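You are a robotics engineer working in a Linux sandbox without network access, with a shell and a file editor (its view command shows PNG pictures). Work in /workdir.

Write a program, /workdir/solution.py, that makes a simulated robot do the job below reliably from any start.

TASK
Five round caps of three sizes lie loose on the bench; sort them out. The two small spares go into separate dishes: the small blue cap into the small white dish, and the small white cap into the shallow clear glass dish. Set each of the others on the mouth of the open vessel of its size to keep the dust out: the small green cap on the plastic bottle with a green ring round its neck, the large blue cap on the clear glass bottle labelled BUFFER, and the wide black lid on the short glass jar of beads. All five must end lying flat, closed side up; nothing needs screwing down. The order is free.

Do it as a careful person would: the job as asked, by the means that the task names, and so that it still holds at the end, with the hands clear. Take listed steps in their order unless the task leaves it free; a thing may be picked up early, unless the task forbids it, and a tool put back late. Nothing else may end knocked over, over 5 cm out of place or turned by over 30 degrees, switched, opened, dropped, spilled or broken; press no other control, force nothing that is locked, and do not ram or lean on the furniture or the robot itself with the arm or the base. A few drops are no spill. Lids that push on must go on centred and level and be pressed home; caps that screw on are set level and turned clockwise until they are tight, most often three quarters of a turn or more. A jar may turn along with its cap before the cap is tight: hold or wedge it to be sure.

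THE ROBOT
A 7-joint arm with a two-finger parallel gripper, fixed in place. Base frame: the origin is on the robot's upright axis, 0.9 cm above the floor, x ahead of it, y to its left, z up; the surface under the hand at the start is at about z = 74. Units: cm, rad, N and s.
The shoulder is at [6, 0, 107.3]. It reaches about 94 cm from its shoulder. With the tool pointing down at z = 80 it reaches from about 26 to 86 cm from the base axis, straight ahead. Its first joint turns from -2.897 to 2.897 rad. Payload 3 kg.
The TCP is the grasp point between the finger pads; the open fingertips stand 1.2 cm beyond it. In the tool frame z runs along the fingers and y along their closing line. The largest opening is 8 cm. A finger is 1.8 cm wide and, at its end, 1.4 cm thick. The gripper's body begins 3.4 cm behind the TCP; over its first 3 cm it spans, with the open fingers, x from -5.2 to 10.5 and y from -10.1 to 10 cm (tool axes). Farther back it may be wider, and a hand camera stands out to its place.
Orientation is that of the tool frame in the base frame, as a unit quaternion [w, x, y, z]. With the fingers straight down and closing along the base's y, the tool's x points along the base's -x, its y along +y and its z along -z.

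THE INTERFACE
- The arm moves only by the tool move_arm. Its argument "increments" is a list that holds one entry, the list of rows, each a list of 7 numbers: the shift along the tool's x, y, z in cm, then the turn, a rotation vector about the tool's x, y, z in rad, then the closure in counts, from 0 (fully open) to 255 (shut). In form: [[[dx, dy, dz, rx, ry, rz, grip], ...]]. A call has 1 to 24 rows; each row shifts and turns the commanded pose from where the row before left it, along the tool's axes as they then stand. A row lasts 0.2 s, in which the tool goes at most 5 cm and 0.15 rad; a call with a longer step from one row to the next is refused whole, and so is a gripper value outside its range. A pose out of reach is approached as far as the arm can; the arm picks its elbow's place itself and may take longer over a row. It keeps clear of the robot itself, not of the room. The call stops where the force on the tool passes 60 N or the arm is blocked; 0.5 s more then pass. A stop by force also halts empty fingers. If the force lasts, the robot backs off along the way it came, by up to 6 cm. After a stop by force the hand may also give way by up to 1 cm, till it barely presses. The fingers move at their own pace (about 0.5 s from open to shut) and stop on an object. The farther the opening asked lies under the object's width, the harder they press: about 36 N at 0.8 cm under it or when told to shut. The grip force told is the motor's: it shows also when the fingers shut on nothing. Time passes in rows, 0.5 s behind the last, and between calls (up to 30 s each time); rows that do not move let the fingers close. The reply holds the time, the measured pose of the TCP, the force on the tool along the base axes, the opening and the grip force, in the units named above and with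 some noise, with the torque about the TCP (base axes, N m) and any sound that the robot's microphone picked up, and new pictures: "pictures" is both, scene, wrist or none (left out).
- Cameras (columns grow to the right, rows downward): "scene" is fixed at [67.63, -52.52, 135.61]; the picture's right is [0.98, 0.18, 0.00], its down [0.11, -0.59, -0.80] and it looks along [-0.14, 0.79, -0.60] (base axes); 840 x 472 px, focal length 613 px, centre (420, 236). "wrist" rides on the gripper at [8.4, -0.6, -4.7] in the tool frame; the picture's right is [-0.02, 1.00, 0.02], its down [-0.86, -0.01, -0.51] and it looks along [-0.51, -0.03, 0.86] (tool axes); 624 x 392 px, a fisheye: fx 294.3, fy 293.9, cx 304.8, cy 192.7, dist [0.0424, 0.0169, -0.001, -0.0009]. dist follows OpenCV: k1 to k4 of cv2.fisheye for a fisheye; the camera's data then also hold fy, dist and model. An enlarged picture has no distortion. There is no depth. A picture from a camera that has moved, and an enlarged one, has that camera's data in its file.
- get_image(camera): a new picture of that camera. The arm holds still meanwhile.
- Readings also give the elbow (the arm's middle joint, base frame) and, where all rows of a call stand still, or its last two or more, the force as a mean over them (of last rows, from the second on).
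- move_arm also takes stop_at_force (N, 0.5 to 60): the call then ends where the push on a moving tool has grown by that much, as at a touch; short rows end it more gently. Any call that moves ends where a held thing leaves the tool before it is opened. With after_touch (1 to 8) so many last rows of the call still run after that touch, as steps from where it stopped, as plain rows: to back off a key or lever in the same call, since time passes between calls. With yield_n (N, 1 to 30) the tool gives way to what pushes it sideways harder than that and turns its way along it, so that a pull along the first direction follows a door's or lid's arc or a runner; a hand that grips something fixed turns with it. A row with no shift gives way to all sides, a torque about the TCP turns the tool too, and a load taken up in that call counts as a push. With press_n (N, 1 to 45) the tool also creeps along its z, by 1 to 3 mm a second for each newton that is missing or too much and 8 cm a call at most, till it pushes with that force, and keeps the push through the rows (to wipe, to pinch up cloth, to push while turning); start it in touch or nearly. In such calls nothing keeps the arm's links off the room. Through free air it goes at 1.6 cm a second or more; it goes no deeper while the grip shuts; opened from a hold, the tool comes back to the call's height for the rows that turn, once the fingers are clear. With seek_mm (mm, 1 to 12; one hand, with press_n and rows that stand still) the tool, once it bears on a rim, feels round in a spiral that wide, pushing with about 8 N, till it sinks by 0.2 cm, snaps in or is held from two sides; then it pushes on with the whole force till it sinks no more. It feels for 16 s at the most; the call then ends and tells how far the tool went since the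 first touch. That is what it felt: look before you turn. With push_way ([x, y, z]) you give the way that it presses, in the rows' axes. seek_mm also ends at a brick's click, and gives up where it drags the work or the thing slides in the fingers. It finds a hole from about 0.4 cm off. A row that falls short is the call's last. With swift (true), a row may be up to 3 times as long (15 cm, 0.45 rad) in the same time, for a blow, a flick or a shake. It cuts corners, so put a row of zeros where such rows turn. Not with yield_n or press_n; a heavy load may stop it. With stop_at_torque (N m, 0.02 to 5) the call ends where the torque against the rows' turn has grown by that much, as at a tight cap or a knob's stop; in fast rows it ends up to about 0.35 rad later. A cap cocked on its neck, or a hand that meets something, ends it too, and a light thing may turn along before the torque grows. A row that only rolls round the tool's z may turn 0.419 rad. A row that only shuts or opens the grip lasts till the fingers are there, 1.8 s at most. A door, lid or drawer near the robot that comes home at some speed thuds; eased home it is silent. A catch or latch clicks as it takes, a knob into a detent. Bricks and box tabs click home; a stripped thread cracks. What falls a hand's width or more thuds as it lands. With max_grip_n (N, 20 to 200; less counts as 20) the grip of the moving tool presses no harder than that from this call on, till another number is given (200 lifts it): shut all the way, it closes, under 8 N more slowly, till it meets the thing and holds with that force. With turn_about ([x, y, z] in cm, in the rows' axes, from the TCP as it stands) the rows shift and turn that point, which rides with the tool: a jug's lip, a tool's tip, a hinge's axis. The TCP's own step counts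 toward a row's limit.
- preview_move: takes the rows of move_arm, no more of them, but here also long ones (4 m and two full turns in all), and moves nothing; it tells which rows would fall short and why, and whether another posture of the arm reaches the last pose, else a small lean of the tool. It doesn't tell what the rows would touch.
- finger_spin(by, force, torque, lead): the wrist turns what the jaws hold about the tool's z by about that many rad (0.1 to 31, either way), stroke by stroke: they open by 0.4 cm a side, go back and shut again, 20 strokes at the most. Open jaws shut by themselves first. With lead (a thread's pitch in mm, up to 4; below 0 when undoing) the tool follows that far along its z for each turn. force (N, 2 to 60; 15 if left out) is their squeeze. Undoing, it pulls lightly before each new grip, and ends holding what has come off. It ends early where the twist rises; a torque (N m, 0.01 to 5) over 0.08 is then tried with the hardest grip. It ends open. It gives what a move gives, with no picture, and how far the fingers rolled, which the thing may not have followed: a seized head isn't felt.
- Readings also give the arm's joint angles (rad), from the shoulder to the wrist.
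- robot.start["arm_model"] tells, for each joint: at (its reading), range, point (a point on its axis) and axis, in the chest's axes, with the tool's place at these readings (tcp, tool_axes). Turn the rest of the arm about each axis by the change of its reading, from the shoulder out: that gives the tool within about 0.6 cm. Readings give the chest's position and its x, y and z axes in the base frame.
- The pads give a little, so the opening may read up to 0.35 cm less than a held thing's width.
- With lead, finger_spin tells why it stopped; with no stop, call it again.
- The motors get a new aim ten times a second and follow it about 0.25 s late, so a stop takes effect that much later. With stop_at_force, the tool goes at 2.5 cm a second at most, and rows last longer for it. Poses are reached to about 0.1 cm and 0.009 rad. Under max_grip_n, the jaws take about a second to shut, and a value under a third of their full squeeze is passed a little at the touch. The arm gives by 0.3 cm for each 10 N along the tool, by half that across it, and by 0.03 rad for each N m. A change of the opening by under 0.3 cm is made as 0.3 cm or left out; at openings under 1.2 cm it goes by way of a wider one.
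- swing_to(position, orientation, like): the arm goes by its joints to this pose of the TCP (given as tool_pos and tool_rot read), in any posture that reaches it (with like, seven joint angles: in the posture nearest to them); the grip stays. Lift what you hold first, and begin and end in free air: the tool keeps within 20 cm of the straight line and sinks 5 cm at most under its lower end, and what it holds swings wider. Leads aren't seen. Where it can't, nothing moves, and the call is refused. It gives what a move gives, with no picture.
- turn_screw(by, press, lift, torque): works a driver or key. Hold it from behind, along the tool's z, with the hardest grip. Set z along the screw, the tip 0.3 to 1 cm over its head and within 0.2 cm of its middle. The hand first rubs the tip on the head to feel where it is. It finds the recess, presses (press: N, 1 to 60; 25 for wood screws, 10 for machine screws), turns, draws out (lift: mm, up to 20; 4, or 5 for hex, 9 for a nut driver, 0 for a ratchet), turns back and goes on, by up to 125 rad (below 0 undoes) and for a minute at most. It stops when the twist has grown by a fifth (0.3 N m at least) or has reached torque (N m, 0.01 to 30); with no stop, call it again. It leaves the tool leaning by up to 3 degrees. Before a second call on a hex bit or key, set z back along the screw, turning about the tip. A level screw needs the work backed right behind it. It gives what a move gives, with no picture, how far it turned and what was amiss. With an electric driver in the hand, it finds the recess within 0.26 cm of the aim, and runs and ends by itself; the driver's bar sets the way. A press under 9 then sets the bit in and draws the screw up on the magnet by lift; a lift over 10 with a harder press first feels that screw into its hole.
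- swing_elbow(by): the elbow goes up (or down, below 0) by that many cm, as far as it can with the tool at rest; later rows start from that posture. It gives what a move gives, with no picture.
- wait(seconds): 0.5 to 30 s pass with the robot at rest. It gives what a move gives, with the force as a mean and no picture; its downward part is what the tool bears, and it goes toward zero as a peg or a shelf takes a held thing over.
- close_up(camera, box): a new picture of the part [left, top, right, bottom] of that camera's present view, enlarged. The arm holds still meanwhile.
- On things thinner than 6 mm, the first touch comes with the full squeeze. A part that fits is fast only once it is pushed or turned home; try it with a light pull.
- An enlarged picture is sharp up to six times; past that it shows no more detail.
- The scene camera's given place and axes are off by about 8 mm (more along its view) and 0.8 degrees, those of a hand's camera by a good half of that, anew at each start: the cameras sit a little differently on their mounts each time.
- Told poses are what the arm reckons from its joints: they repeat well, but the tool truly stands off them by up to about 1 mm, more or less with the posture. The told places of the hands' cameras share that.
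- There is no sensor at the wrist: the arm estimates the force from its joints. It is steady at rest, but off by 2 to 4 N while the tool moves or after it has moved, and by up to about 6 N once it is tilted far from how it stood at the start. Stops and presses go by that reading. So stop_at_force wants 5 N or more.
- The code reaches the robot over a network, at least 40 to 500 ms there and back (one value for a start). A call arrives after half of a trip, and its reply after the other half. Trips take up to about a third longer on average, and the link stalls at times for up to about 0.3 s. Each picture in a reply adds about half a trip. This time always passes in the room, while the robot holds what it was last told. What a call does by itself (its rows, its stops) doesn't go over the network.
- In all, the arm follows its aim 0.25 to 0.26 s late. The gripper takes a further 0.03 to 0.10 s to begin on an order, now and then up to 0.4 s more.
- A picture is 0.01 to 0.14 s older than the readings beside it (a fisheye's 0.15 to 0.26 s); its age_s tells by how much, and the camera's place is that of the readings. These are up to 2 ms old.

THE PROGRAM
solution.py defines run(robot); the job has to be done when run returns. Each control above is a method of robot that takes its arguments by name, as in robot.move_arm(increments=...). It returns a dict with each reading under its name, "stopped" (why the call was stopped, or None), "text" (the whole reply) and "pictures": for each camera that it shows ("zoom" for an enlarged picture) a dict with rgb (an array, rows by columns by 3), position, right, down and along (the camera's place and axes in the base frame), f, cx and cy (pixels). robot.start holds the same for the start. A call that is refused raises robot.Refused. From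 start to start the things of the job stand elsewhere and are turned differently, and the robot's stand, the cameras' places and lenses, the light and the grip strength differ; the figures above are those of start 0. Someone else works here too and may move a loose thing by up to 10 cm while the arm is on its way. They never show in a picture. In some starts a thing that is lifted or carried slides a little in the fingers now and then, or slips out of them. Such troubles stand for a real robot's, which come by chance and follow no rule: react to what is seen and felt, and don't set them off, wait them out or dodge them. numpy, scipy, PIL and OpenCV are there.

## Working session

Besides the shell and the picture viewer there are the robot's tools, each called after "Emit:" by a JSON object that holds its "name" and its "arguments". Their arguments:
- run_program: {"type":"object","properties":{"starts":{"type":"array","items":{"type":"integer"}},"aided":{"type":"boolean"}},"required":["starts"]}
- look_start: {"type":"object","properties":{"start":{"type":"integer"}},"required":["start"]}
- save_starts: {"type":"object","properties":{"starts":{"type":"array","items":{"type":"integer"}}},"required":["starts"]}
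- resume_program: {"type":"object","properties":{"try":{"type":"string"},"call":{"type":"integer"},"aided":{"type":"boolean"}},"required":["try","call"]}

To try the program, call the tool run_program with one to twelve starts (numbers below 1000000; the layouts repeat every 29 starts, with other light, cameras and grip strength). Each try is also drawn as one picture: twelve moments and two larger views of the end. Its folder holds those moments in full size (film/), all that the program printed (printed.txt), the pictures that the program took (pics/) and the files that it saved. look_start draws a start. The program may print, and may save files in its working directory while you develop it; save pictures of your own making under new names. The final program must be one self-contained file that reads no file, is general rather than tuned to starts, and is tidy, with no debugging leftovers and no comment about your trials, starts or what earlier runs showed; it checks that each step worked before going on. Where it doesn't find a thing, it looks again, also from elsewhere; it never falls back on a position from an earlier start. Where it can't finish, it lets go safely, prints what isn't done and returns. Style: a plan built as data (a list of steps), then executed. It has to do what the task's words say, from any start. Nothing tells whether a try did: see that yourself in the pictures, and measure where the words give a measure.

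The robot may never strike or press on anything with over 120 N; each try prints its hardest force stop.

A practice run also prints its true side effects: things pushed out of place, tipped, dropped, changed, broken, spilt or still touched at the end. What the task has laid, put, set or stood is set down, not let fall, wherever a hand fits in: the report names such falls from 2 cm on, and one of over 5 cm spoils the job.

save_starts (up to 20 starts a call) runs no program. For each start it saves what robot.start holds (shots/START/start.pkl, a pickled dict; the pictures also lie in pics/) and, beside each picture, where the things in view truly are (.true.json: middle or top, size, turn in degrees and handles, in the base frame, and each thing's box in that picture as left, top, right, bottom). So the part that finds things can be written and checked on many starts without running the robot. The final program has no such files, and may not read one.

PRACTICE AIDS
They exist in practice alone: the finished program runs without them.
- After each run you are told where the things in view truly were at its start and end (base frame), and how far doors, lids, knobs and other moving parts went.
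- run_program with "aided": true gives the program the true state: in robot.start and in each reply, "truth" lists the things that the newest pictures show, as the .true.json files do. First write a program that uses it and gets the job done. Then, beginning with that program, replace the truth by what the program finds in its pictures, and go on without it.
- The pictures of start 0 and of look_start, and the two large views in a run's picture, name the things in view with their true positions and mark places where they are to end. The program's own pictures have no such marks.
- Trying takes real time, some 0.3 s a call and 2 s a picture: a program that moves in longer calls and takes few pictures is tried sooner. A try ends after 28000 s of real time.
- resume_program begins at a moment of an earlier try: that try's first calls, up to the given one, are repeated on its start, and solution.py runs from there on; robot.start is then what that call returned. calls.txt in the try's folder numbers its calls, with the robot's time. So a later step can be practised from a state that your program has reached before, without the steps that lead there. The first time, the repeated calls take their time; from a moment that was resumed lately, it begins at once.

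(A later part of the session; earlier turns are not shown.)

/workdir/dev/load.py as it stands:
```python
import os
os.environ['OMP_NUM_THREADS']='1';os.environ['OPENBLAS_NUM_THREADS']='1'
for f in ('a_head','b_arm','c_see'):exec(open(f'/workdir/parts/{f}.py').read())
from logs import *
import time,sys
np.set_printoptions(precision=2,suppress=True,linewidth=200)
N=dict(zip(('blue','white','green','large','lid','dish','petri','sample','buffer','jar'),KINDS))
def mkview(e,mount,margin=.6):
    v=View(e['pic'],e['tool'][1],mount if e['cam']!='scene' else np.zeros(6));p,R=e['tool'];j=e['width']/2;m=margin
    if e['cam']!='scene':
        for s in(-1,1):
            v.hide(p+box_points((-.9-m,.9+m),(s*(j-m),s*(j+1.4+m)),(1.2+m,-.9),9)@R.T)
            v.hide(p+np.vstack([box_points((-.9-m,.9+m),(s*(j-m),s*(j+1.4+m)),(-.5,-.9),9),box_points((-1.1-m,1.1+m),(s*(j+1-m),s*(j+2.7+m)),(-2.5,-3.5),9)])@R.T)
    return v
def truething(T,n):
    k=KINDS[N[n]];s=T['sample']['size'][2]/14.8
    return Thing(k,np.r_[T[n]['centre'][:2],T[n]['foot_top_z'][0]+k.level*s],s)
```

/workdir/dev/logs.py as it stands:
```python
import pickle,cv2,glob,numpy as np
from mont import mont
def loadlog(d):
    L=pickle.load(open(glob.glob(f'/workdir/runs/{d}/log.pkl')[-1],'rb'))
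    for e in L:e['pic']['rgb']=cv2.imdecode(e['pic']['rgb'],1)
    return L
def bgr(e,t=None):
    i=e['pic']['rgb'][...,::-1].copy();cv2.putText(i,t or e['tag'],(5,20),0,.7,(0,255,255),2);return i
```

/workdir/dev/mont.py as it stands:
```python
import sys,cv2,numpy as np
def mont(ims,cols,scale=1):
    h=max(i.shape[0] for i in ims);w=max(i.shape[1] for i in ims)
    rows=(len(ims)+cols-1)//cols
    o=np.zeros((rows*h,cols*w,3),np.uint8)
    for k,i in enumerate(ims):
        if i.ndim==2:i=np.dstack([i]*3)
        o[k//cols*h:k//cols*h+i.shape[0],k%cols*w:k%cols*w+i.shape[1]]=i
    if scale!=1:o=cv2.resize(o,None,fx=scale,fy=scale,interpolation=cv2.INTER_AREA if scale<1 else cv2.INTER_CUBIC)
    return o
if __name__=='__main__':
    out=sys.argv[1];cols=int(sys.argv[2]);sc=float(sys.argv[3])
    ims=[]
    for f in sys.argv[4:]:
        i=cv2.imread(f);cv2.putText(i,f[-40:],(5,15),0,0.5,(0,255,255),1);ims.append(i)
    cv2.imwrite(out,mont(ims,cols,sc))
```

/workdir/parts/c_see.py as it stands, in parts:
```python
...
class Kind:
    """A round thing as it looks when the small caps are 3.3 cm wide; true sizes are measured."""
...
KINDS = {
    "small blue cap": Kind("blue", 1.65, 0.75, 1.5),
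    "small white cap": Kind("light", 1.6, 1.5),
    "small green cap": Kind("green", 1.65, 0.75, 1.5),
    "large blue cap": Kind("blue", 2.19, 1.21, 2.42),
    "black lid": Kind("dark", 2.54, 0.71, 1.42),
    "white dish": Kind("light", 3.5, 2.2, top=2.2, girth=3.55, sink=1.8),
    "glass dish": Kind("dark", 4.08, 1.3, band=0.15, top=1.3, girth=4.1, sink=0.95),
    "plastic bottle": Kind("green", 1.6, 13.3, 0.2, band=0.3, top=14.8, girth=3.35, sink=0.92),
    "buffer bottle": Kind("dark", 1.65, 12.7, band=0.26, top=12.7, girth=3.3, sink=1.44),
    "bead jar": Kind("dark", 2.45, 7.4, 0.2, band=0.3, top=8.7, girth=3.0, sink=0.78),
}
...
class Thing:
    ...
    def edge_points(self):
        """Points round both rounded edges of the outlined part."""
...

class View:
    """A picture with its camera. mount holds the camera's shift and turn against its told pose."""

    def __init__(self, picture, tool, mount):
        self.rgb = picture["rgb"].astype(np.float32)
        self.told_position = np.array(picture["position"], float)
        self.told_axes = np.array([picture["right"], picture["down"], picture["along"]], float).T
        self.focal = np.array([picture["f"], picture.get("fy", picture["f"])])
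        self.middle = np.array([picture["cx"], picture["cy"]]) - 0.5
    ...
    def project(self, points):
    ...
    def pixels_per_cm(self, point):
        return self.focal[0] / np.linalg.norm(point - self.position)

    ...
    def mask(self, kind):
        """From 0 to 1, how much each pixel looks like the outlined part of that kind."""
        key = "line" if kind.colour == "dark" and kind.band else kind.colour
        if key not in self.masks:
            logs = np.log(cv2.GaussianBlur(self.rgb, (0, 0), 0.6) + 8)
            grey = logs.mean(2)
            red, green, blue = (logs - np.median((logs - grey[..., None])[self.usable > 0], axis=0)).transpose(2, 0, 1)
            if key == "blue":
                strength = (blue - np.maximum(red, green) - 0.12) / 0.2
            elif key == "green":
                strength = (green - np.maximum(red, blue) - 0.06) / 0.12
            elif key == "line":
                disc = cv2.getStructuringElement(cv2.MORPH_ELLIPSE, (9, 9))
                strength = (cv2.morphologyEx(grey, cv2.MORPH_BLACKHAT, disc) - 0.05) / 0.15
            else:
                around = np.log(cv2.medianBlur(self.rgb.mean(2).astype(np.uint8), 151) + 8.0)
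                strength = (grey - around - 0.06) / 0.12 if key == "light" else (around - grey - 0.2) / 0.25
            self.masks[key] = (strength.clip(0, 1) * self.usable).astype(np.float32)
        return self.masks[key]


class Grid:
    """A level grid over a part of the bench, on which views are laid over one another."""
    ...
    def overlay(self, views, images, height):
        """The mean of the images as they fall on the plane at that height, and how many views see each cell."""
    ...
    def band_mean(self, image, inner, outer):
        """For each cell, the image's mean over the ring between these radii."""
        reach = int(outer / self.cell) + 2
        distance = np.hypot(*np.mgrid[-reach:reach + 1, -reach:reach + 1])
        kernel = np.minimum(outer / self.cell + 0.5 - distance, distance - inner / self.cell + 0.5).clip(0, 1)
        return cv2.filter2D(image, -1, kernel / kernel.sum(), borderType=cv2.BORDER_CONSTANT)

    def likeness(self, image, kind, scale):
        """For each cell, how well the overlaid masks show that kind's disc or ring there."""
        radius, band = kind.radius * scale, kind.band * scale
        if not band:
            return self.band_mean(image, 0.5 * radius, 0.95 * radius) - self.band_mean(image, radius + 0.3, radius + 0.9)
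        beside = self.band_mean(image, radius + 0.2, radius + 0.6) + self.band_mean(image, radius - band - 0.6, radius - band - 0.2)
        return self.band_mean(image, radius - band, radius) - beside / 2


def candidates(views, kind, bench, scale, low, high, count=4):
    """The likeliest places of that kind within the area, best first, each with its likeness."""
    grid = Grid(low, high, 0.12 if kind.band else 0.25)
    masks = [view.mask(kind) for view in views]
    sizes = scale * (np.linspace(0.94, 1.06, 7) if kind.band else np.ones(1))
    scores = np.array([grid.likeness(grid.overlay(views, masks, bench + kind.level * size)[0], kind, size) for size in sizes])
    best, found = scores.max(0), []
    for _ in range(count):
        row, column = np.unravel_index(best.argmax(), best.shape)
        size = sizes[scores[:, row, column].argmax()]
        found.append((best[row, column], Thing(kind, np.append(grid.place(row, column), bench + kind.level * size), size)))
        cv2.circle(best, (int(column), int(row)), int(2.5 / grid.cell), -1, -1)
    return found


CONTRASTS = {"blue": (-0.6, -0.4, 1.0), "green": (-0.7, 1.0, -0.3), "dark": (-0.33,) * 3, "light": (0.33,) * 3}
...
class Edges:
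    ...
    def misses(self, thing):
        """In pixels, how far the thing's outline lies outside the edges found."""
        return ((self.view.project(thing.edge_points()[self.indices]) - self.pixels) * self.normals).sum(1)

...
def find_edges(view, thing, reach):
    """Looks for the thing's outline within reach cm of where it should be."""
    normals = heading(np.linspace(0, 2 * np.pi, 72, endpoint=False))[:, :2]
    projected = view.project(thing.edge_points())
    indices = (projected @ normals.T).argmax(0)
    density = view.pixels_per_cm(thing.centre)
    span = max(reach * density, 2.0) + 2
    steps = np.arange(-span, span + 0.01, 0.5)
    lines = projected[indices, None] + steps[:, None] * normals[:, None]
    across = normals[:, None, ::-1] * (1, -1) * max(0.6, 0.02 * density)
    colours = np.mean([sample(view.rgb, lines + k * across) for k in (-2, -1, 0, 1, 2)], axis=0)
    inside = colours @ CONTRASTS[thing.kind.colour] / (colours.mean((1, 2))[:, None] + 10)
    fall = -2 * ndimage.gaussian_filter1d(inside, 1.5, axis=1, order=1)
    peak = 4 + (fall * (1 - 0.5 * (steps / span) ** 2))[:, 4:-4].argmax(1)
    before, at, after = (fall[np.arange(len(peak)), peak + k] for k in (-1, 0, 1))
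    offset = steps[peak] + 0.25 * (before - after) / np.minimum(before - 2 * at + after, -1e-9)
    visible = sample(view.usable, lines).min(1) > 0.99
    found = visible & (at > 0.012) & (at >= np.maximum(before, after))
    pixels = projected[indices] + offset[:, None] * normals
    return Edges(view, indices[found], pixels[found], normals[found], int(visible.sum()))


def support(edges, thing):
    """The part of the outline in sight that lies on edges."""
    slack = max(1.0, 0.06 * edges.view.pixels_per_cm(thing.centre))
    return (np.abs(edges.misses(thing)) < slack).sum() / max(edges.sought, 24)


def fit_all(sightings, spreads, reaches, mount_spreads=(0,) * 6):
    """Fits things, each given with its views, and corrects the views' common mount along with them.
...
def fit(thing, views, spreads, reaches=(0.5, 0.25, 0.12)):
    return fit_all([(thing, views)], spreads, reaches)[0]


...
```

```bash
cd /workdir && python3 - <<'E'
s=open('parts/c_see.py').read()
s=s.replace('''    inside = colours @ CONTRASTS[thing.kind.colour] / (colours.mean((1, 2))[:, None] + 10)
''','''    brightness = colours.mean(2) if thing.kind.colour in ("blue", "green") else colours.mean((1, 2))[:, None]
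    inside = colours @ CONTRASTS[thing.kind.colour] / (brightness + 10)
''')
s=s.replace('Kind("light", 1.6, 1.5)','Kind("light", 1.65, 1.47)').replace('"light", 3.5, 2.2,','"light", 3.57, 2.1,').replace('"dark", 4.08, 1.3,','"dark", 4.12, 1.25,').replace('"green", 1.6, 13.3,','"green", 1.68, 13.27,').replace('"dark", 1.65, 12.7,','"dark", 1.72, 12.76,').replace('"dark", 2.45, 7.4,','"dark", 2.54, 7.25,')
open('parts/c_see.py','w').write(s)
E
cd dev; cat >> load.py <<'E'
def draw(v,t,reach=.12,w=None,size=400):
    im=v.rgb[...,::-1].astype(np.uint8).copy();e=find_edges(v,t,reach);m=e.misses(t)
    c=v.project(t.centre);h=(w or t.radius*1.6)*v.pixels_per_cm(t.centre);k=size/2/h
    M=np.array([[k,0,size/2-k*c[0]],[0,k,size/2-k*c[1]]]);im=cv2.warpAffine(im,M,(size,size),flags=cv2.INTER_CUBIC)
    f=lambda p:tuple(int(x) for x in np.round((M@np.r_[p,1])*16).clip(-1e6,1e6))
    P=v.project(t.edge_points())
    for p in P[::5]:cv2.circle(im,f(p),6,(0,255,255),-1,cv2.LINE_AA,4)
    for p,n,d in zip(e.pixels,e.normals,m):cv2.circle(im,f(p),24,(0,0,255),-1,cv2.LINE_AA,4)
    cv2.putText(im,'%.2f'%support(e,t),(5,20),0,.6,(0,255,255),2)
    return im
E
cat > t4.py <<'E'
exec(open('load.py').read())
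MS=(.4,.4,.4,.008,.008,.008)
ims=[]
for d in ['008_start%d'%k for k in(9,13,25)]:
    L=loadlog(d);T=L[0]['T'];T.update(L[1]['T'])
    b=T['green']['foot_top_z'][0];s=T['sample']['size'][2]/14.8
    mount=np.zeros(6)
    V=[mkview(e,mount) for e in L if e['tag'] in('inner','outer','roll') or (e['tag']=='start' and e['cam']=='wrist')]
    R=fit_all([(truething(T,n),V) for n in N],(1,1,.5,.05,0,0,0),(.7,.5,.3,.2,.12),MS)
    for n,(t,sup) in zip(N,R):
        Z=[mkview(e,mount) for e in L if e['tag']in('pick '+n,'target '+n)]
        if not Z:continue
        t2,sup2=fit(t,Z,(1,1,.5,.05,0,0,0))
        print('   %7s'%n,t.centre[:2]-T[n]['centre'][:2],'level %.2f r %.3f'%((t.centre[2]-b)/s,t.radius/s),' '.join('%d'%min(9,x*10) for x in sup),'| zoom',t2.centre-t.centre,'%.3f'%(t2.radius/s),sup2)
        if d.endswith('t9'):ims+=[draw(z,t2) for z in Z]
cv2.imwrite('m1.png',mont(ims,5))
E
python3 t4.py
```

```text
      blue [ 0.03 -0.03] level 0.87 r 1.580 9 9 8 9 9 9 0 0 0 0 0 8 9 9 | zoom [-0.01  0.08 -0.14] 1.670 [0.97 0.97]
     white [0.04 0.03] level 1.51 r 1.656 0 9 9 9 9 9 0 9 0 9 0 9 9 9 | zoom [-0.07 -0.01  0.02] 1.662 [0.93 0.9 ]
     green [0.01 0.02] level 0.85 r 1.558 0 9 9 8 9 9 0 9 9 0 0 9 9 9 | zoom [-0.1   0.02 -0.15] 1.670 [0.97 0.99]
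     large [0.   0.07] level 1.27 r 2.120 9 9 9 9 9 9 0 0 9 2 0 9 9 9 | zoom [ 0.01 -0.07  0.12] 2.171 [0.94 1.  ]
       lid [0.02 0.03] level 0.74 r 2.514 9 9 9 9 9 9 0 0 9 9 0 9 9 9 | zoom [-0.06  0.08  0.01] 2.533 [0.97 0.97]
      dish [-0.01 -0.05] level 2.09 r 3.577 9 9 9 9 0 0 0 0 0 0 9 0 9 0 | zoom [-0.03 -0.03  0.01] 3.557 [1.   0.65]
     petri [-0.03 -0.04] level 1.25 r 4.207 0 0 8 9 9 9 9 9 9 8 0 7 8 9 | zoom [-0.   -0.02  0.07] 4.115 [0.76 0.79]
    sample [ 0.   -0.05] level 13.30 r 1.658 0 0 9 9 9 9 8 9 9 9 0 9 9 0 | zoom [-0.02 -0.05 -0.12] 1.680 [1. 1.]
    buffer [0.04 0.01] level 12.78 r 1.730 0 0 8 0 0 1 7 9 9 9 0 9 0 9 | zoom [ 0.04 -0.03 -0.02] 1.733 [0.96 0.5 ]
       jar [0.03 0.03] level 7.27 r 2.547 9 8 9 8 7 0 0 0 0 9 3 8 9 9 | zoom [-0.06  0.05  0.1 ] 2.537 [0.86 0.99]
      blue [0.05 0.05] level 0.82 r 1.619 9 9 9 9 9 8 0 0 0 0 0 2 9 9 | zoom [ 0.01 -0.08  0.01] 1.662 [0.99 0.99]
     white [0.13 0.12] level 1.46 r 1.660 9 9 9 9 9 9 0 0 0 0 0 9 9 9 | zoom [-0.13  0.01 -0.03] 1.670 [0.93 0.93]
     green [0.09 0.06] level 0.77 r 1.615 6 6 0 9 9 0 0 0 0 0 0 7 9 9 | zoom [ 0.08 -0.01 -0.06] 1.676 [0.97 1.  ]
     large [0.1  0.12] level 1.29 r 2.153 9 9 9 9 9 9 0 0 9 9 0 9 9 9 | zoom [-0.06 -0.06 -0.02] 2.204 [0.99 0.93]
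       lid [0.1  0.15] level 0.76 r 2.526 9 9 9 9 9 9 0 0 2 9 4 9 9 9 | zoom [-0.04  0.02 -0.06] 2.537 [0.99 0.96]
      dish [ 0.18 -0.05] level 2.02 r 3.598 0 8 9 9 9 0 0 0 0 0 0 9 9 0 | zoom [ 0.01 -0.02 -0.16] 3.636 [0.85 0.94]
     petri [0.06 0.14] level 1.22 r 4.227 8 9 9 9 9 9 7 9 9 9 0 0 9 9 | zoom [-0.19 -0.12 -0.13] 4.131 [0.99 0.47]
    sample [0.05 0.03] level 13.33 r 1.663 0 9 9 9 9 0 0 0 8 0 6 9 9 9 | zoom [-0.06 -0.01 -0.07] 1.681 [0.99 1.  ]
    buffer [0.1  0.05] level 12.81 r 1.725 0 0 7 0 0 0 0 9 9 9 0 9 9 9 | zoom [-0.04  0.06 -0.05] 1.737 [0.96 0.64]
       jar [0.09 0.15] level 7.26 r 2.543 8 0 9 9 0 0 0 0 0 0 0 7 9 8 | zoom [0.06 0.01 0.06] 2.543 [1. 1.]
      blue [ 0.18 -0.06] level 0.78 r 1.580 6 8 6 5 9 9 0 0 0 6 9 8 9 5 | zoom [-0.18  0.1  -0.12] 1.683 [0.99 0.96]
     white [ 0.11 -0.  ] level 1.44 r 1.669 9 4 9 9 9 9 0 9 0 0 2 9 9 9 | zoom [-0.03 -0.04  0.1 ] 1.652 [0.93 0.93]
     green [ 0.12 -0.07] level 0.78 r 1.561 5 5 9 5 9 9 0 0 8 0 3 9 9 9 | zoom [-0.05 -0.09  0.44] 1.596 [0.85 0.93]
     large [ 0.09 -0.06] level 1.27 r 2.137 9 4 9 7 9 9 0 0 7 0 0 9 9 9 | zoom [ 0.05  0.12 -0.22] 2.228 [0.94 0.9 ]
       lid [ 0.07 -0.02] level 0.70 r 2.511 9 5 9 6 9 9 0 0 8 6 0 9 9 9 | zoom [-0.01  0.1  -0.07] 2.556 [0.93 0.96]
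      dish [ 0.13 -0.23] level 2.01 r 3.600 9 9 4 4 9 9 0 0 8 0 9 0 9 0 | zoom [-0.06  0.19  0.13] 3.545 [0.97 0.9 ]
     petri [ 0.06 -0.1 ] level 1.25 r 4.239 6 2 8 7 8 9 7 6 5 4 0 8 0 0 | zoom [ 0.04 -0.07 -0.35] 4.138 [1.   0.72]
    sample [0.26 0.04] level 13.07 r 1.682 0 0 0 0 0 0 0 9 9 8 0 3 0 4 | zoom [-0.13 -0.05  0.07] 1.684 [1.   0.24]
    buffer [ 0.09 -0.04] level 12.75 r 1.740 0 3 7 2 9 0 0 9 7 3 2 0 9 9 | zoom [-0.04  0.21 -0.05] 1.751 [1.   0.11]
       jar [-0.03 -0.07] level 7.35 r 2.589 8 2 9 5 8 9 0 9 0 2 4 6 0 5 | zoom [ 0.19  0.03 -0.32] 2.581 [1.   0.99]
```

View /workdir/dev/m1.png

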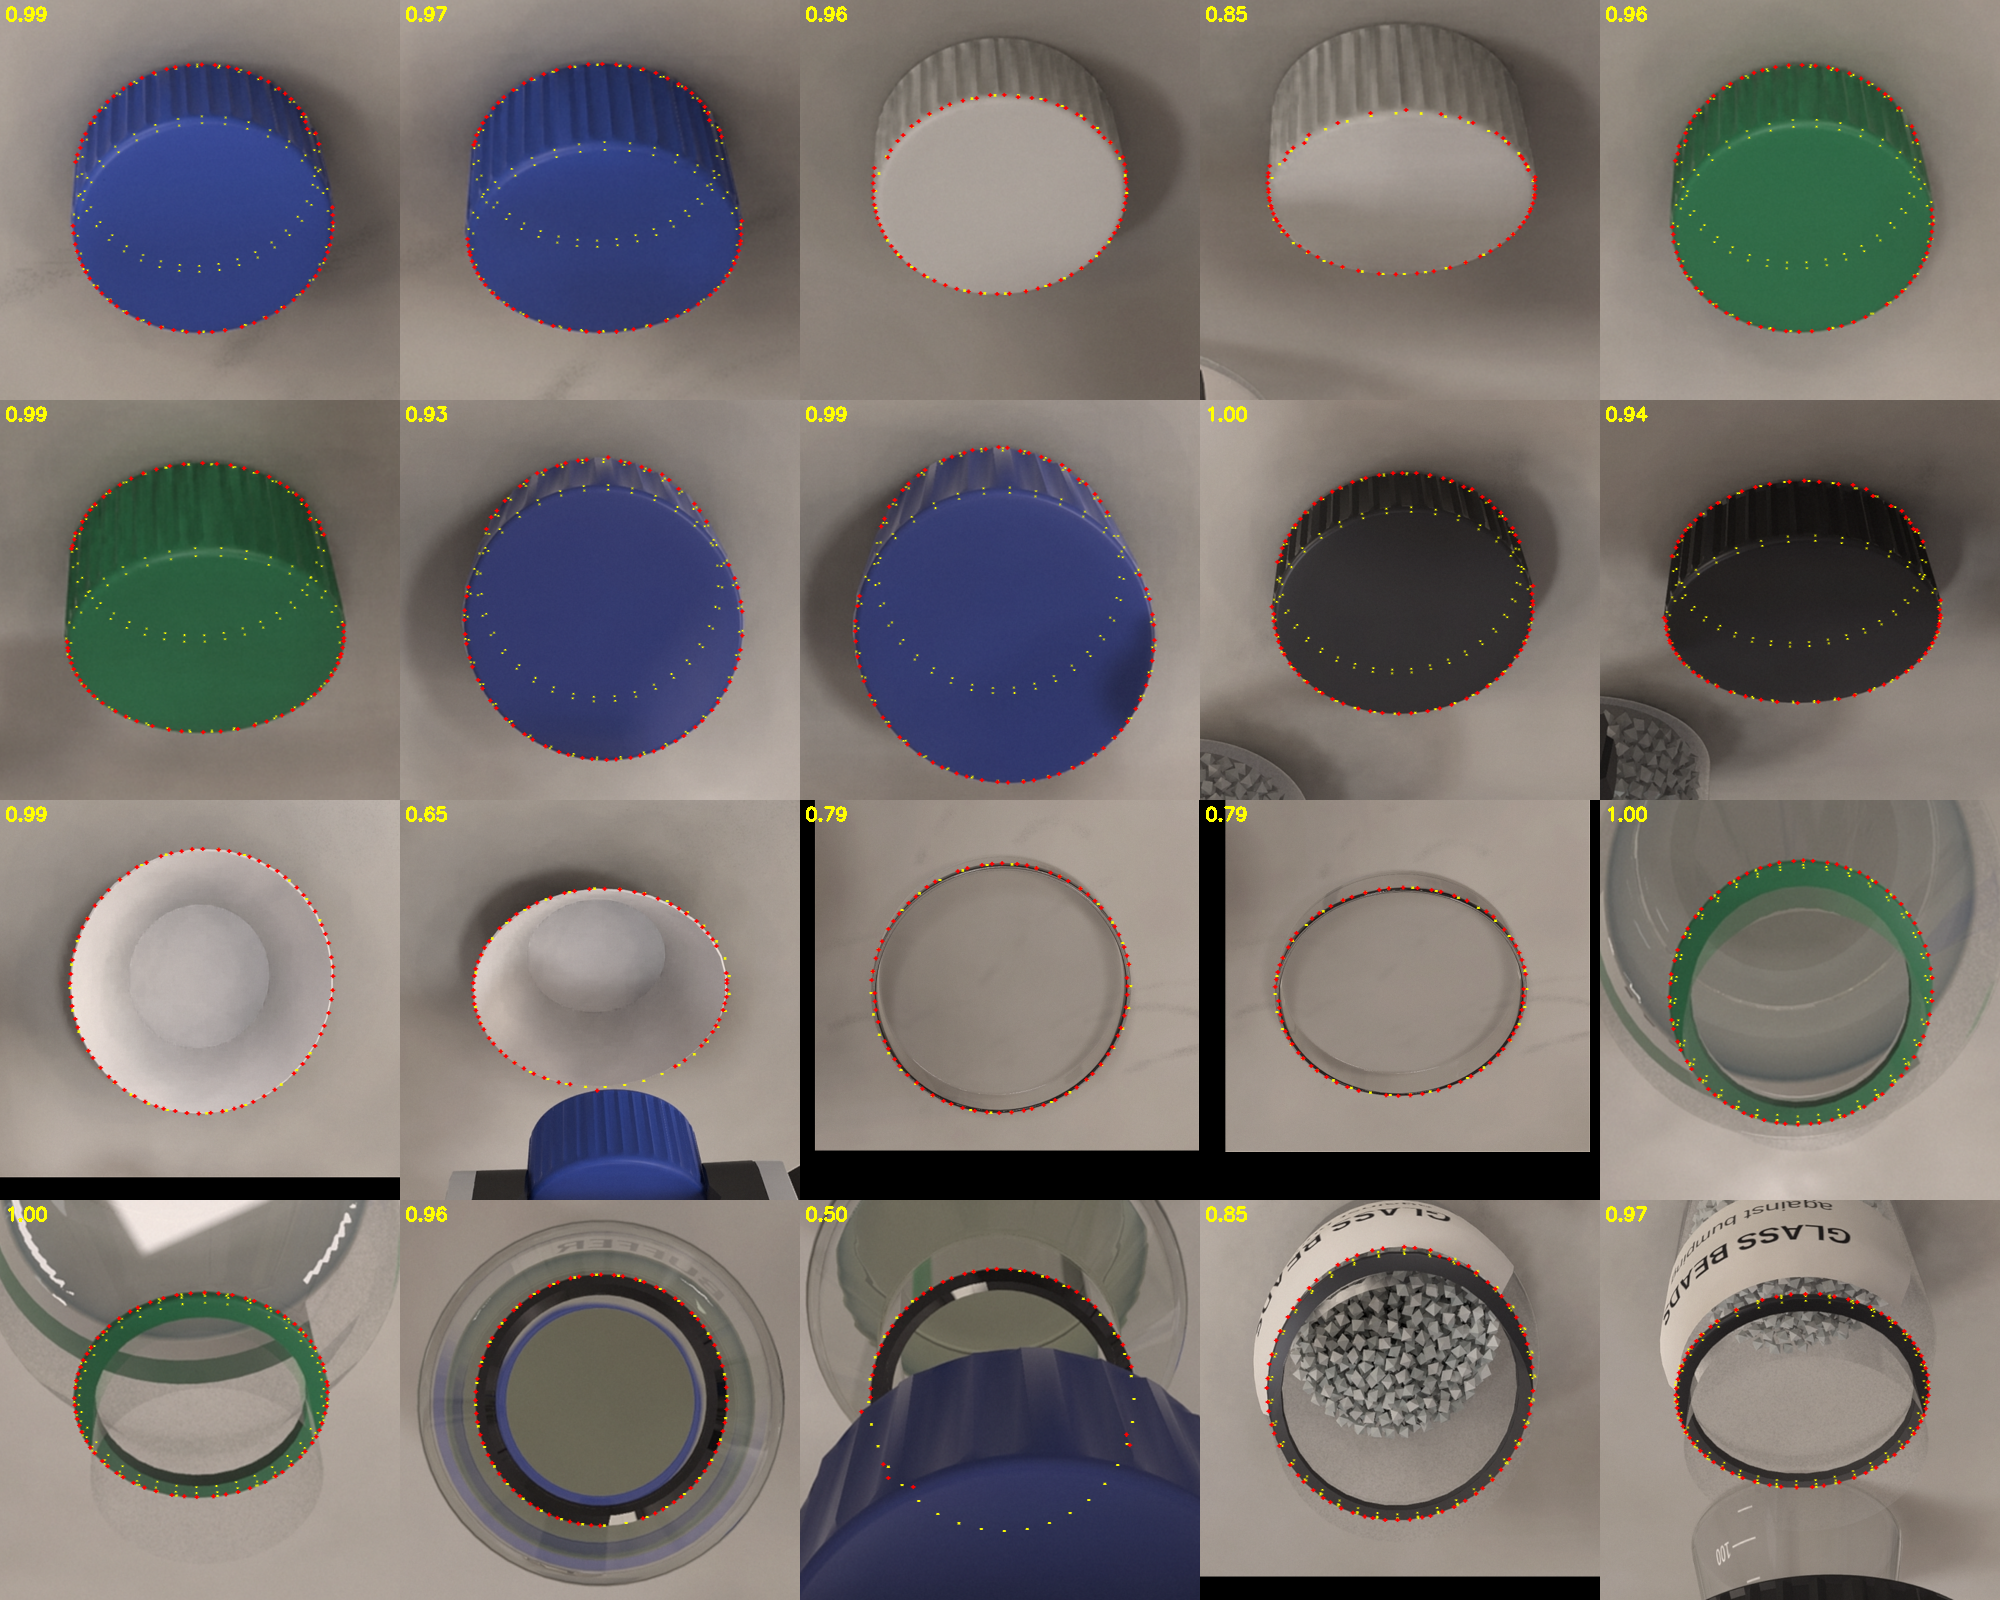

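```bash
cd /workdir && python3 - <<'E'
s=open('parts/c_see.py').read()
s=s.replace('''            else:
                around = np.log(cv2.medianBlur(self.rgb.mean(2).astype(np.uint8), 151) + 8.0)
                strength = (grey - around - 0.06) / 0.12 if key == "light" else (around - grey - 0.2) / 0.25
''','''            elif key == "light":
                strength = (grey - cv2.erode(cv2.medianBlur(grey, 5), disc(17)) - 0.1) / 0.12
            else:
                strength = (cv2.dilate(cv2.medianBlur(grey, 5), disc(21)) - grey - 0.3) / 0.25
''')
s=s.replace('''                disc = cv2.getStructuringElement(cv2.MORPH_ELLIPSE, (9, 9))
''','').replace("cv2.MORPH_BLACKHAT, disc)","cv2.MORPH_BLACKHAT, disc(9))")
s=s.replace('''class View:''','''def disc(width):
    return cv2.getStructuringElement(cv2.MORPH_ELLIPSE, (width, width))


class View:''')
s=s.replace("self.band_mean(image, 0.5 * radius, 0.95 * radius) - self.band_mean(image, radius + 0.3, radius + 0.9)","self.band_mean(image, radius - 0.6, radius - 0.1) - self.band_mean(image, radius + 0.3, radius + 0.7)")
s=s.replace('1.65, 0.75','1.67, 0.75').replace('1.65, 1.47','1.66, 1.47').replace('2.19, 1.21','2.2, 1.21').replace('1.72, 12.76','1.735, 12.76')
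s=s.replace('np.linspace(0.94, 1.06, 7)','np.linspace(0.96, 1.04, 5)')
open('parts/c_see.py','w').write(s)
E
cd dev; cat > t1.py <<'E'
exec(open('load.py').read())
MS=(.4,.4,.4,.008,.008,.008)
def one(d):
    L=loadlog(os.path.basename(d));mount=np.zeros(6);T=L[0]['T'];T.update(L[1]['T'])
    V=[mkview(e,mount) for e in L if e['tag'] in('inner','outer','roll') or (e['tag']=='start' and e['cam']=='wrist')]
    b=T['green']['foot_top_z'][0];s=T['sample']['size'][2]/14.8
    t0=time.time();o=''
    c=np.array(T['large']['centre']);z0=L[0]['tool'][0][2]
    grid=Grid(c-60,c+60,.4);zs=np.arange(z0-50,z0-20,1.);sc=[]
    for z in zs:
        sc.append(sum(grid.likeness(grid.overlay(V[:6],[v.mask(k) for v in V[:6]],z+k.level)[0],k,1.05).max() for k in [KINDS[N[n]] for n in('green','blue','large')]))
    o+='bench %.1f (%.2f) t %.1f'%(zs[np.argmax(sc)]-b,max(sc),time.time()-t0)
    R=fit_all([(truething(T,n),V) for n in('green','blue','large')],(1,1,.5,.05,0,0,0),(.7,.5,.3,.2,.12),MS)
    for n in N:
        k=KINDS[N[n]];o+='\n   %7s'%n;rows=[]
        for a,x in candidates(V,k,b,s,c-60,c+60,6):
            t,sup=fit(x,V,(.5,.5,.4,.04,0,0,0))
            ok=np.linalg.norm(t.centre[:2]-T[n]['centre'][:2])<1
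            top=np.sort(sup)[-4:].mean()
            rows.append((top,' |%s l%.2f s%.2f z%+.1f r%+.2f'%('*' if ok else ' ',a,top,t.centre[2]-b-k.level*s,t.scale/s-1)))
        o+=''.join(r for _,r in sorted(rows,reverse=True)[:3])
    return os.path.basename(d)[4:]+' '+o+' %d'%round(time.time()-t0)
from multiprocessing import Pool
with Pool(2) as p:
    for o in p.imap(one,sorted(glob.glob('/workdir/runs/00[68]_*'))):print(o,flush=True)
E
python3 t1.py > t1.txt; grep bench t1.txt; grep -v bench t1.txt | awk '{print}' | sort | grep -E "white|dish|petri|buffer" | cut -c3-80
```

```text
start29 bench -0.6 (2.06) t 1.8
start6 bench -1.3 (1.81) t 1.8
start1 bench 1.3 (1.99) t 1.8
start10 bench 0.4 (1.88) t 1.9
start12 bench -0.3 (1.75) t 1.8
start13 bench 1.2 (2.19) t 1.9
start15 bench 2.1 (1.92) t 2.1
start20 bench 0.8 (2.33) t 2.0
start24 bench 0.4 (2.00) t 2.0
start25 bench -0.3 (2.01) t 1.9
start27 bench 1.1 (1.71) t 2.1
start5 bench -0.1 (1.75) t 1.9
start8 bench 1.2 (2.01) t 2.1
start9 bench 0.3 (1.96) t 1.8
    dish |* l0.36 s0.97 z-0.5 r+0.01 |  l0.44 s0.31 z+0.3 r-0.02 |  l0.33 s0.1
    dish |* l0.38 s0.92 z-0.2 r+0.00 |  l0.23 s0.39 z+0.1 r-0.02 |  l0.23 s0.1
    dish |* l0.46 s0.99 z-0.0 r+0.01 |  l0.31 s0.50 z-0.4 r+0.05 |  l0.31 s0.3
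    dish |* l0.53 s0.98 z-0.0 r-0.00 |  l0.27 s0.28 z+0.1 r-0.01 |  l0.33 s0.1
    dish |* l0.54 s0.97 z+0.0 r+0.00 |  l0.30 s0.30 z-0.0 r-0.01 |  l0.32 s0.2
    dish |* l0.55 s0.99 z-0.5 r+0.00 |  l0.34 s0.31 z-0.0 r-0.01 |  l0.38 s0.1
    dish |* l0.56 s0.98 z-0.1 r+0.00 |  l0.36 s0.20 z-0.1 r+0.00 |  l0.37 s0.1
    dish |* l0.56 s0.99 z+0.2 r+0.01 |  l0.37 s0.77 z-1.0 r-0.01 |  l0.33 s0.1
    dish |* l0.59 s0.98 z-0.0 r+0.00 |  l0.34 s0.42 z-0.4 r+0.05 |  l0.43 s0.1
    dish |* l0.60 s0.96 z+0.0 r+0.00 |  l0.23 s0.16 z-0.0 r-0.01 |  l0.28 s0.0
    dish |* l0.62 s0.97 z-0.2 r+0.00 |  l0.25 s0.47 z-0.3 r+0.01 |  l0.33 s0.1
    dish |* l0.62 s0.97 z-0.2 r+0.01 |  l0.34 s0.15 z+0.2 r-0.01 |  l0.29 s0.1
    dish |* l0.62 s0.98 z+0.0 r+0.01 |  l0.27 s0.64 z-0.4 r+0.06 |  l0.29 s0.4
    dish |* l0.74 s0.99 z-0.1 r+0.00 |  l0.32 s0.11 z-0.0 r+0.02 |  l0.41 s0.0
   petri |* l0.26 s0.86 z-0.2 r+0.03 |  l0.14 s0.40 z+0.0 r+0.03 |  l0.10 s0.3
   petri |* l0.27 s0.97 z-0.4 r+0.02 |  l0.18 s0.49 z+0.2 r-0.02 |  l0.10 s0.2
   petri |* l0.27 s0.98 z-0.3 r+0.03 |  l0.08 s0.38 z-0.1 r-0.02 |  l0.08 s0.3
   petri |* l0.30 s0.98 z-0.4 r+0.03 |  l0.08 s0.36 z-0.2 r+0.03 |  l0.23 s0.3
   petri |* l0.33 s0.89 z+0.1 r+0.02 |  l0.10 s0.34 z-0.0 r+0.05 |  l0.10 s0.2
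   petri |* l0.34 s0.85 z+0.4 r+0.01 |  l0.21 s0.46 z+0.1 r-0.02 |  l0.10 s0.3
   petri |* l0.38 s0.96 z+0.3 r+0.03 |  l0.09 s0.46 z-0.4 r+0.04 |  l0.13 s0.3
   petri |* l0.38 s0.97 z-0.2 r+0.02 |  l0.15 s0.55 z-0.1 r-0.03 |  l0.08 s0.3
   petri |* l0.41 s0.66 z+0.1 r+0.03 |  l0.08 s0.37 z-0.1 r+0.01 |  l0.16 s0.3
   petri |* l0.46 s0.99 z+0.0 r+0.02 |  l0.09 s0.33 z+0.3 r+0.02 |  l0.09 s0.3
   petri |* l0.49 s0.98 z+0.1 r+0.02 |  l0.09 s0.32 z-0.1 r+0.04 |  l0.09 s0.3
   petri |* l0.52 s0.94 z-0.0 r+0.02 |  l0.09 s0.36 z+0.1 r+0.02 |  l0.11 s0.3
   petri |* l0.54 s0.97 z+0.0 r+0.02 |  l0.13 s0.42 z-0.3 r-0.02 |  l0.09 s0.3
   petri |* l0.63 s0.96 z-0.2 r+0.01 |  l0.18 s0.39 z-0.3 r-0.03 |  l0.15 s0.2
   white |* l0.48 s0.49 z-0.2 r+0.01 |  l0.31 s0.20 z-0.1 r-0.02 |  l0.30 s0.1
   white |* l0.56 s0.48 z+0.4 r-0.01 |  l0.34 s0.34 z-0.3 r+0.01 |  l0.37 s0.2
   white |* l0.69 s0.73 z-0.4 r-0.00 |  l0.34 s0.10 z-0.0 r+0.00 |  l0.38 s0.0
   white |* l0.70 s0.99 z+0.5 r-0.02 |  l0.35 s0.34 z-0.1 r-0.02 |  l0.44 s0.2
   white |* l0.78 s0.99 z-0.3 r-0.00 |  l0.35 s0.38 z+0.1 r-0.04 |  l0.42 s0.3
   white |* l0.79 s0.97 z-0.1 r+0.00 |  l0.44 s0.33 z-0.1 r-0.01 |  l0.38 s0.2
   white |* l0.79 s0.99 z+0.2 r+0.00 |  l0.44 s0.45 z-0.2 r-0.01 |  l0.42 s0.3
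   white |* l0.79 s1.00 z-0.1 r+0.00 |  l0.28 s0.20 z+0.0 r+0.00 |  l0.39 s0.2
   white |* l0.80 s0.99 z-0.1 r-0.01 |  l0.31 s0.45 z+0.2 r-0.02 |  l0.37 s0.3
   white |* l0.81 s0.97 z-0.1 r+0.00 |  l0.35 s0.25 z+0.2 r-0.03 |  l0.35 s0.1
   white |* l0.81 s0.99 z-0.0 r-0.01 |  l0.40 s0.33 z-0.2 r+0.01 |  l0.40 s0.3
   white |* l0.84 s1.00 z+0.0 r-0.00 |  l0.36 s0.38 z-0.1 r-0.01 |  l0.38 s0.3
   white |* l0.84 s1.00 z+0.1 r-0.00 |  l0.48 s0.31 z+0.0 r+0.00 |  l0.46 s0.2
   white |* l0.85 s0.98 z+0.0 r+0.00 |  l0.34 s0.40 z-0.3 r+0.02 |  l0.40 s0.3
  buffer |  l0.50 s0.94 z+0.4 r-0.02 |* l0.69 s0.93 z-0.0 r-0.01 |  l0.41 s0.7
  buffer |  l0.56 s0.98 z+0.5 r-0.02 |* l0.77 s0.98 z-0.0 r-0.01 |  l0.17 s0.4
  buffer |  l0.68 s0.98 z+0.1 r-0.02 |* l0.59 s0.93 z-0.4 r-0.01 |  l0.48 s0.7
  buffer |* l0.65 s0.99 z+0.1 r-0.00 |  l0.52 s0.97 z+0.6 r-0.02 |  l0.20 s0.3
  buffer |* l0.67 s0.97 z-0.1 r-0.01 |  l0.47 s0.96 z+0.4 r-0.02 |  l0.17 s0.2
  buffer |* l0.68 s0.98 z+0.1 r-0.00 |  l0.55 s0.97 z+0.6 r-0.02 |  l0.18 s0.3
  buffer |* l0.71 s0.96 z+0.1 r-0.01 |  l0.42 s0.86 z+0.6 r-0.02 |  l0.15 s0.3
  buffer |* l0.71 s0.98 z+0.3 r+0.00 |  l0.31 s0.82 z+0.9 r-0.00 |  l0.17 s0.3
  buffer |* l0.73 s0.90 z-0.1 r+0.01 |  l0.55 s0.79 z+0.2 r-0.01 |  l0.41 s0.6
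  buffer |* l0.75 s0.96 z-0.3 r-0.01 |  l0.37 s0.88 z+0.1 r+0.02 |  l0.37 s0.8
  buffer |* l0.76 s0.85 z+0.0 r-0.00 |  l0.42 s0.80 z-0.5 r-0.03 |  l0.41 s0.7
  buffer |* l0.78 s0.98 z+0.1 r-0.01 |  l0.44 s0.85 z+0.4 r-0.02 |  l0.39 s0.6
  buffer |* l0.78 s0.99 z-0.2 r+0.00 |  l0.52 s0.97 z+0.4 r-0.01 |  l0.14 s0.8
  buffer |* l0.80 s0.99 z-0.1 r-0.01 |  l0.58 s0.98 z+0.5 r-0.02 |  l0.48 s0.7
```

```bash
cd /workdir/dev; grep -v bench t1.txt | sort | grep -E " blue|large|lid|jar|sample|green" | cut -c3-68 | awk 'NR%2==0 || $2!="|*"'; grep -B3 -E "white \|\* l0.(48|56|69)" t1.txt | cut -c1-70; cat > m.py <<'E'
from logs import *
import sys
ims=[]
for d in sys.argv[1:]:
    L=loadlog(d)
    ims+=[bgr(e,d) for e in L if e['tag'] in('inner',)][1:4]
cv2.imwrite('m1.png',mont(ims,3,1))
E
python3 m.py 008_start5 008_start10 008_start27 008_start24
```

```text
     jar |* l0.62 s0.89 z-0.5 r+0.01 |  l0.12 s0.41 z+0.8 r+0.10 |
     jar |* l0.69 s0.91 z+0.0 r+0.00 |  l0.15 s0.35 z-0.4 r-0.02 |
     jar |* l0.72 s0.94 z-0.2 r+0.00 |  l0.11 s0.27 z+0.4 r+0.05 |
     jar |* l0.75 s0.91 z-0.2 r+0.00 |  l0.10 s0.38 z-0.2 r-0.10 |
     jar |* l0.77 s0.96 z-0.4 r+0.01 |  l0.10 s0.36 z-0.4 r-0.09 |
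     jar |* l0.80 s0.96 z+0.1 r+0.00 |  l0.18 s0.31 z-0.4 r-0.01 |
     jar |* l0.83 s0.94 z+0.0 r+0.00 |  l0.14 s0.36 z+0.7 r+0.04 |
     lid |* l0.66 s0.95 z+0.1 r-0.01 |  l0.53 s0.82 z+0.3 r-0.09 |
     lid |* l0.69 s0.99 z-0.4 r-0.01 |  l0.40 s0.86 z+0.3 r-0.08 |
     lid |* l0.70 s0.99 z-0.0 r-0.01 |  l0.26 s0.83 z+0.5 r-0.07 |
     lid |* l0.72 s0.99 z+0.0 r-0.01 |  l0.60 s0.75 z+0.4 r-0.08 |
     lid |* l0.74 s0.99 z+0.2 r-0.00 |  l0.31 s0.70 z+0.7 r-0.06 |
     lid |* l0.78 s0.97 z+0.1 r-0.00 |  l0.19 s0.76 z+0.7 r-0.07 |
     lid |* l0.80 s0.97 z+0.1 r-0.00 |  l0.29 s0.61 z+0.2 r+0.04 |
    blue |* l0.68 s0.99 z+0.1 r-0.03 |  l0.35 s0.35 z+0.2 r+0.03 |
    blue |* l0.71 s0.98 z-0.1 r-0.04 |  l0.37 s0.48 z+0.4 r+0.05 |
    blue |* l0.73 s0.98 z+0.0 r-0.03 |  l0.37 s0.33 z+0.2 r+0.04 |
    blue |* l0.78 s0.95 z+0.1 r-0.03 |  l0.36 s0.53 z-0.1 r+0.03 |
    blue |* l0.79 s0.95 z+0.3 r-0.04 |  l0.32 s0.48 z+0.4 r+0.04 |
    blue |* l0.88 s0.93 z+0.2 r-0.04 |  l0.35 s0.38 z-0.5 r+0.02 |
    blue |* l0.90 s0.99 z-0.0 r-0.04 |  l0.30 s0.61 z-0.3 r+0.01 |
   green |* l0.69 s0.95 z+0.1 r-0.08 |  l0.06 s0.07 z-0.0 r-0.01 |
   green |* l0.77 s0.95 z+0.0 r-0.04 |  l0.06 s0.12 z-0.3 r-0.00 |
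   green |* l0.78 s0.98 z-0.0 r-0.04 |  l0.10 s0.10 z-0.1 r-0.00 |
   green |* l0.83 s0.95 z+0.4 r-0.05 |  l0.04 s0.18 z+0.3 r-0.01 |
   green |* l0.84 s0.98 z-0.3 r-0.05 |  l0.06 s0.20 z+0.3 r+0.00 |
   green |* l0.89 s0.96 z-0.0 r-0.03 |  l0.03 s0.16 z+0.2 r-0.00 |
   green |* l0.92 s0.69 z-0.2 r-0.06 |  l0.05 s0.13 z+0.0 r+0.00 |
   large |* l0.65 s0.98 z-0.0 r-0.02 |  l0.54 s0.25 z-0.1 r-0.02 |
   large |* l0.66 s0.95 z-0.0 r-0.02 |  l0.51 s0.25 z+0.3 r-0.03 |
   large |* l0.67 s0.94 z-0.0 r-0.03 |  l0.56 s0.21 z+0.1 r-0.03 |
   large |* l0.70 s0.96 z-0.3 r-0.03 |  l0.47 s0.18 z-0.3 r-0.01 |
   large |* l0.73 s0.95 z-0.1 r-0.03 |  l0.38 s0.52 z-0.2 r-0.02 |
   large |* l0.76 s0.62 z+0.2 r-0.03 |  l0.44 s0.18 z-0.1 r-0.01 |
   large |* l0.78 s0.84 z+0.2 r-0.05 |  l0.31 s0.33 z+0.2 r-0.02 |
  sample |* l0.56 s0.93 z-0.1 r-0.01 |  l0.08 s0.20 z-0.1 r-0.02 |
  sample |* l0.62 s0.99 z+0.1 r-0.01 |  l0.06 s0.18 z+0.1 r+0.00 |
  sample |* l0.66 s0.95 z+0.3 r-0.01 |  l0.11 s0.20 z+0.5 r+0.04 |
  sample |* l0.68 s0.88 z+0.1 r-0.00 |  l0.11 s0.12 z+0.1 r-0.00 |
  sample |* l0.72 s0.98 z+0.1 r-0.01 |  l0.09 s0.22 z+0.2 r+0.01 |
  sample |* l0.73 s0.96 z-0.4 r-0.01 |  l0.07 s0.20 z-0.5 r-0.05 |
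  sample |* l0.79 s0.98 z-0.1 r-0.01 |  l0.08 s0.13 z-0.1 r-0.00 |
       jar |* l0.69 s0.98 z-0.5 r+0.00 |  l0.12 s0.55 z-0.2 r-0.03 |  
start10 bench 0.4 (1.88) t 1.9
      blue |* l0.75 s0.98 z-0.3 r-0.06 |  l0.32 s0.34 z+0.3 r+0.02 |  
     white |* l0.69 s0.73 z-0.4 r-0.00 |  l0.34 s0.10 z-0.0 r+0.00 |  
--
       jar |* l0.72 s0.94 z-0.2 r+0.00 |  l0.11 s0.27 z+0.4 r+0.05 |  
start27 bench 1.1 (1.71) t 2.1
      blue |* l0.88 s0.93 z+0.2 r-0.04 |  l0.35 s0.38 z-0.5 r+0.02 |  
     white |* l0.56 s0.48 z+0.4 r-0.01 |  l0.34 s0.34 z-0.3 r+0.01 |  
--
       jar |* l0.83 s0.94 z+0.0 r+0.00 |  l0.14 s0.36 z+0.7 r+0.04 |  
start5 bench -0.1 (1.75) t 1.9
      blue |* l0.67 s0.95 z+0.2 r-0.07 |  l0.25 s0.41 z+0.3 r+0.03 |  
     white |* l0.48 s0.49 z-0.2 r+0.01 |  l0.31 s0.20 z-0.1 r-0.02 |  
```

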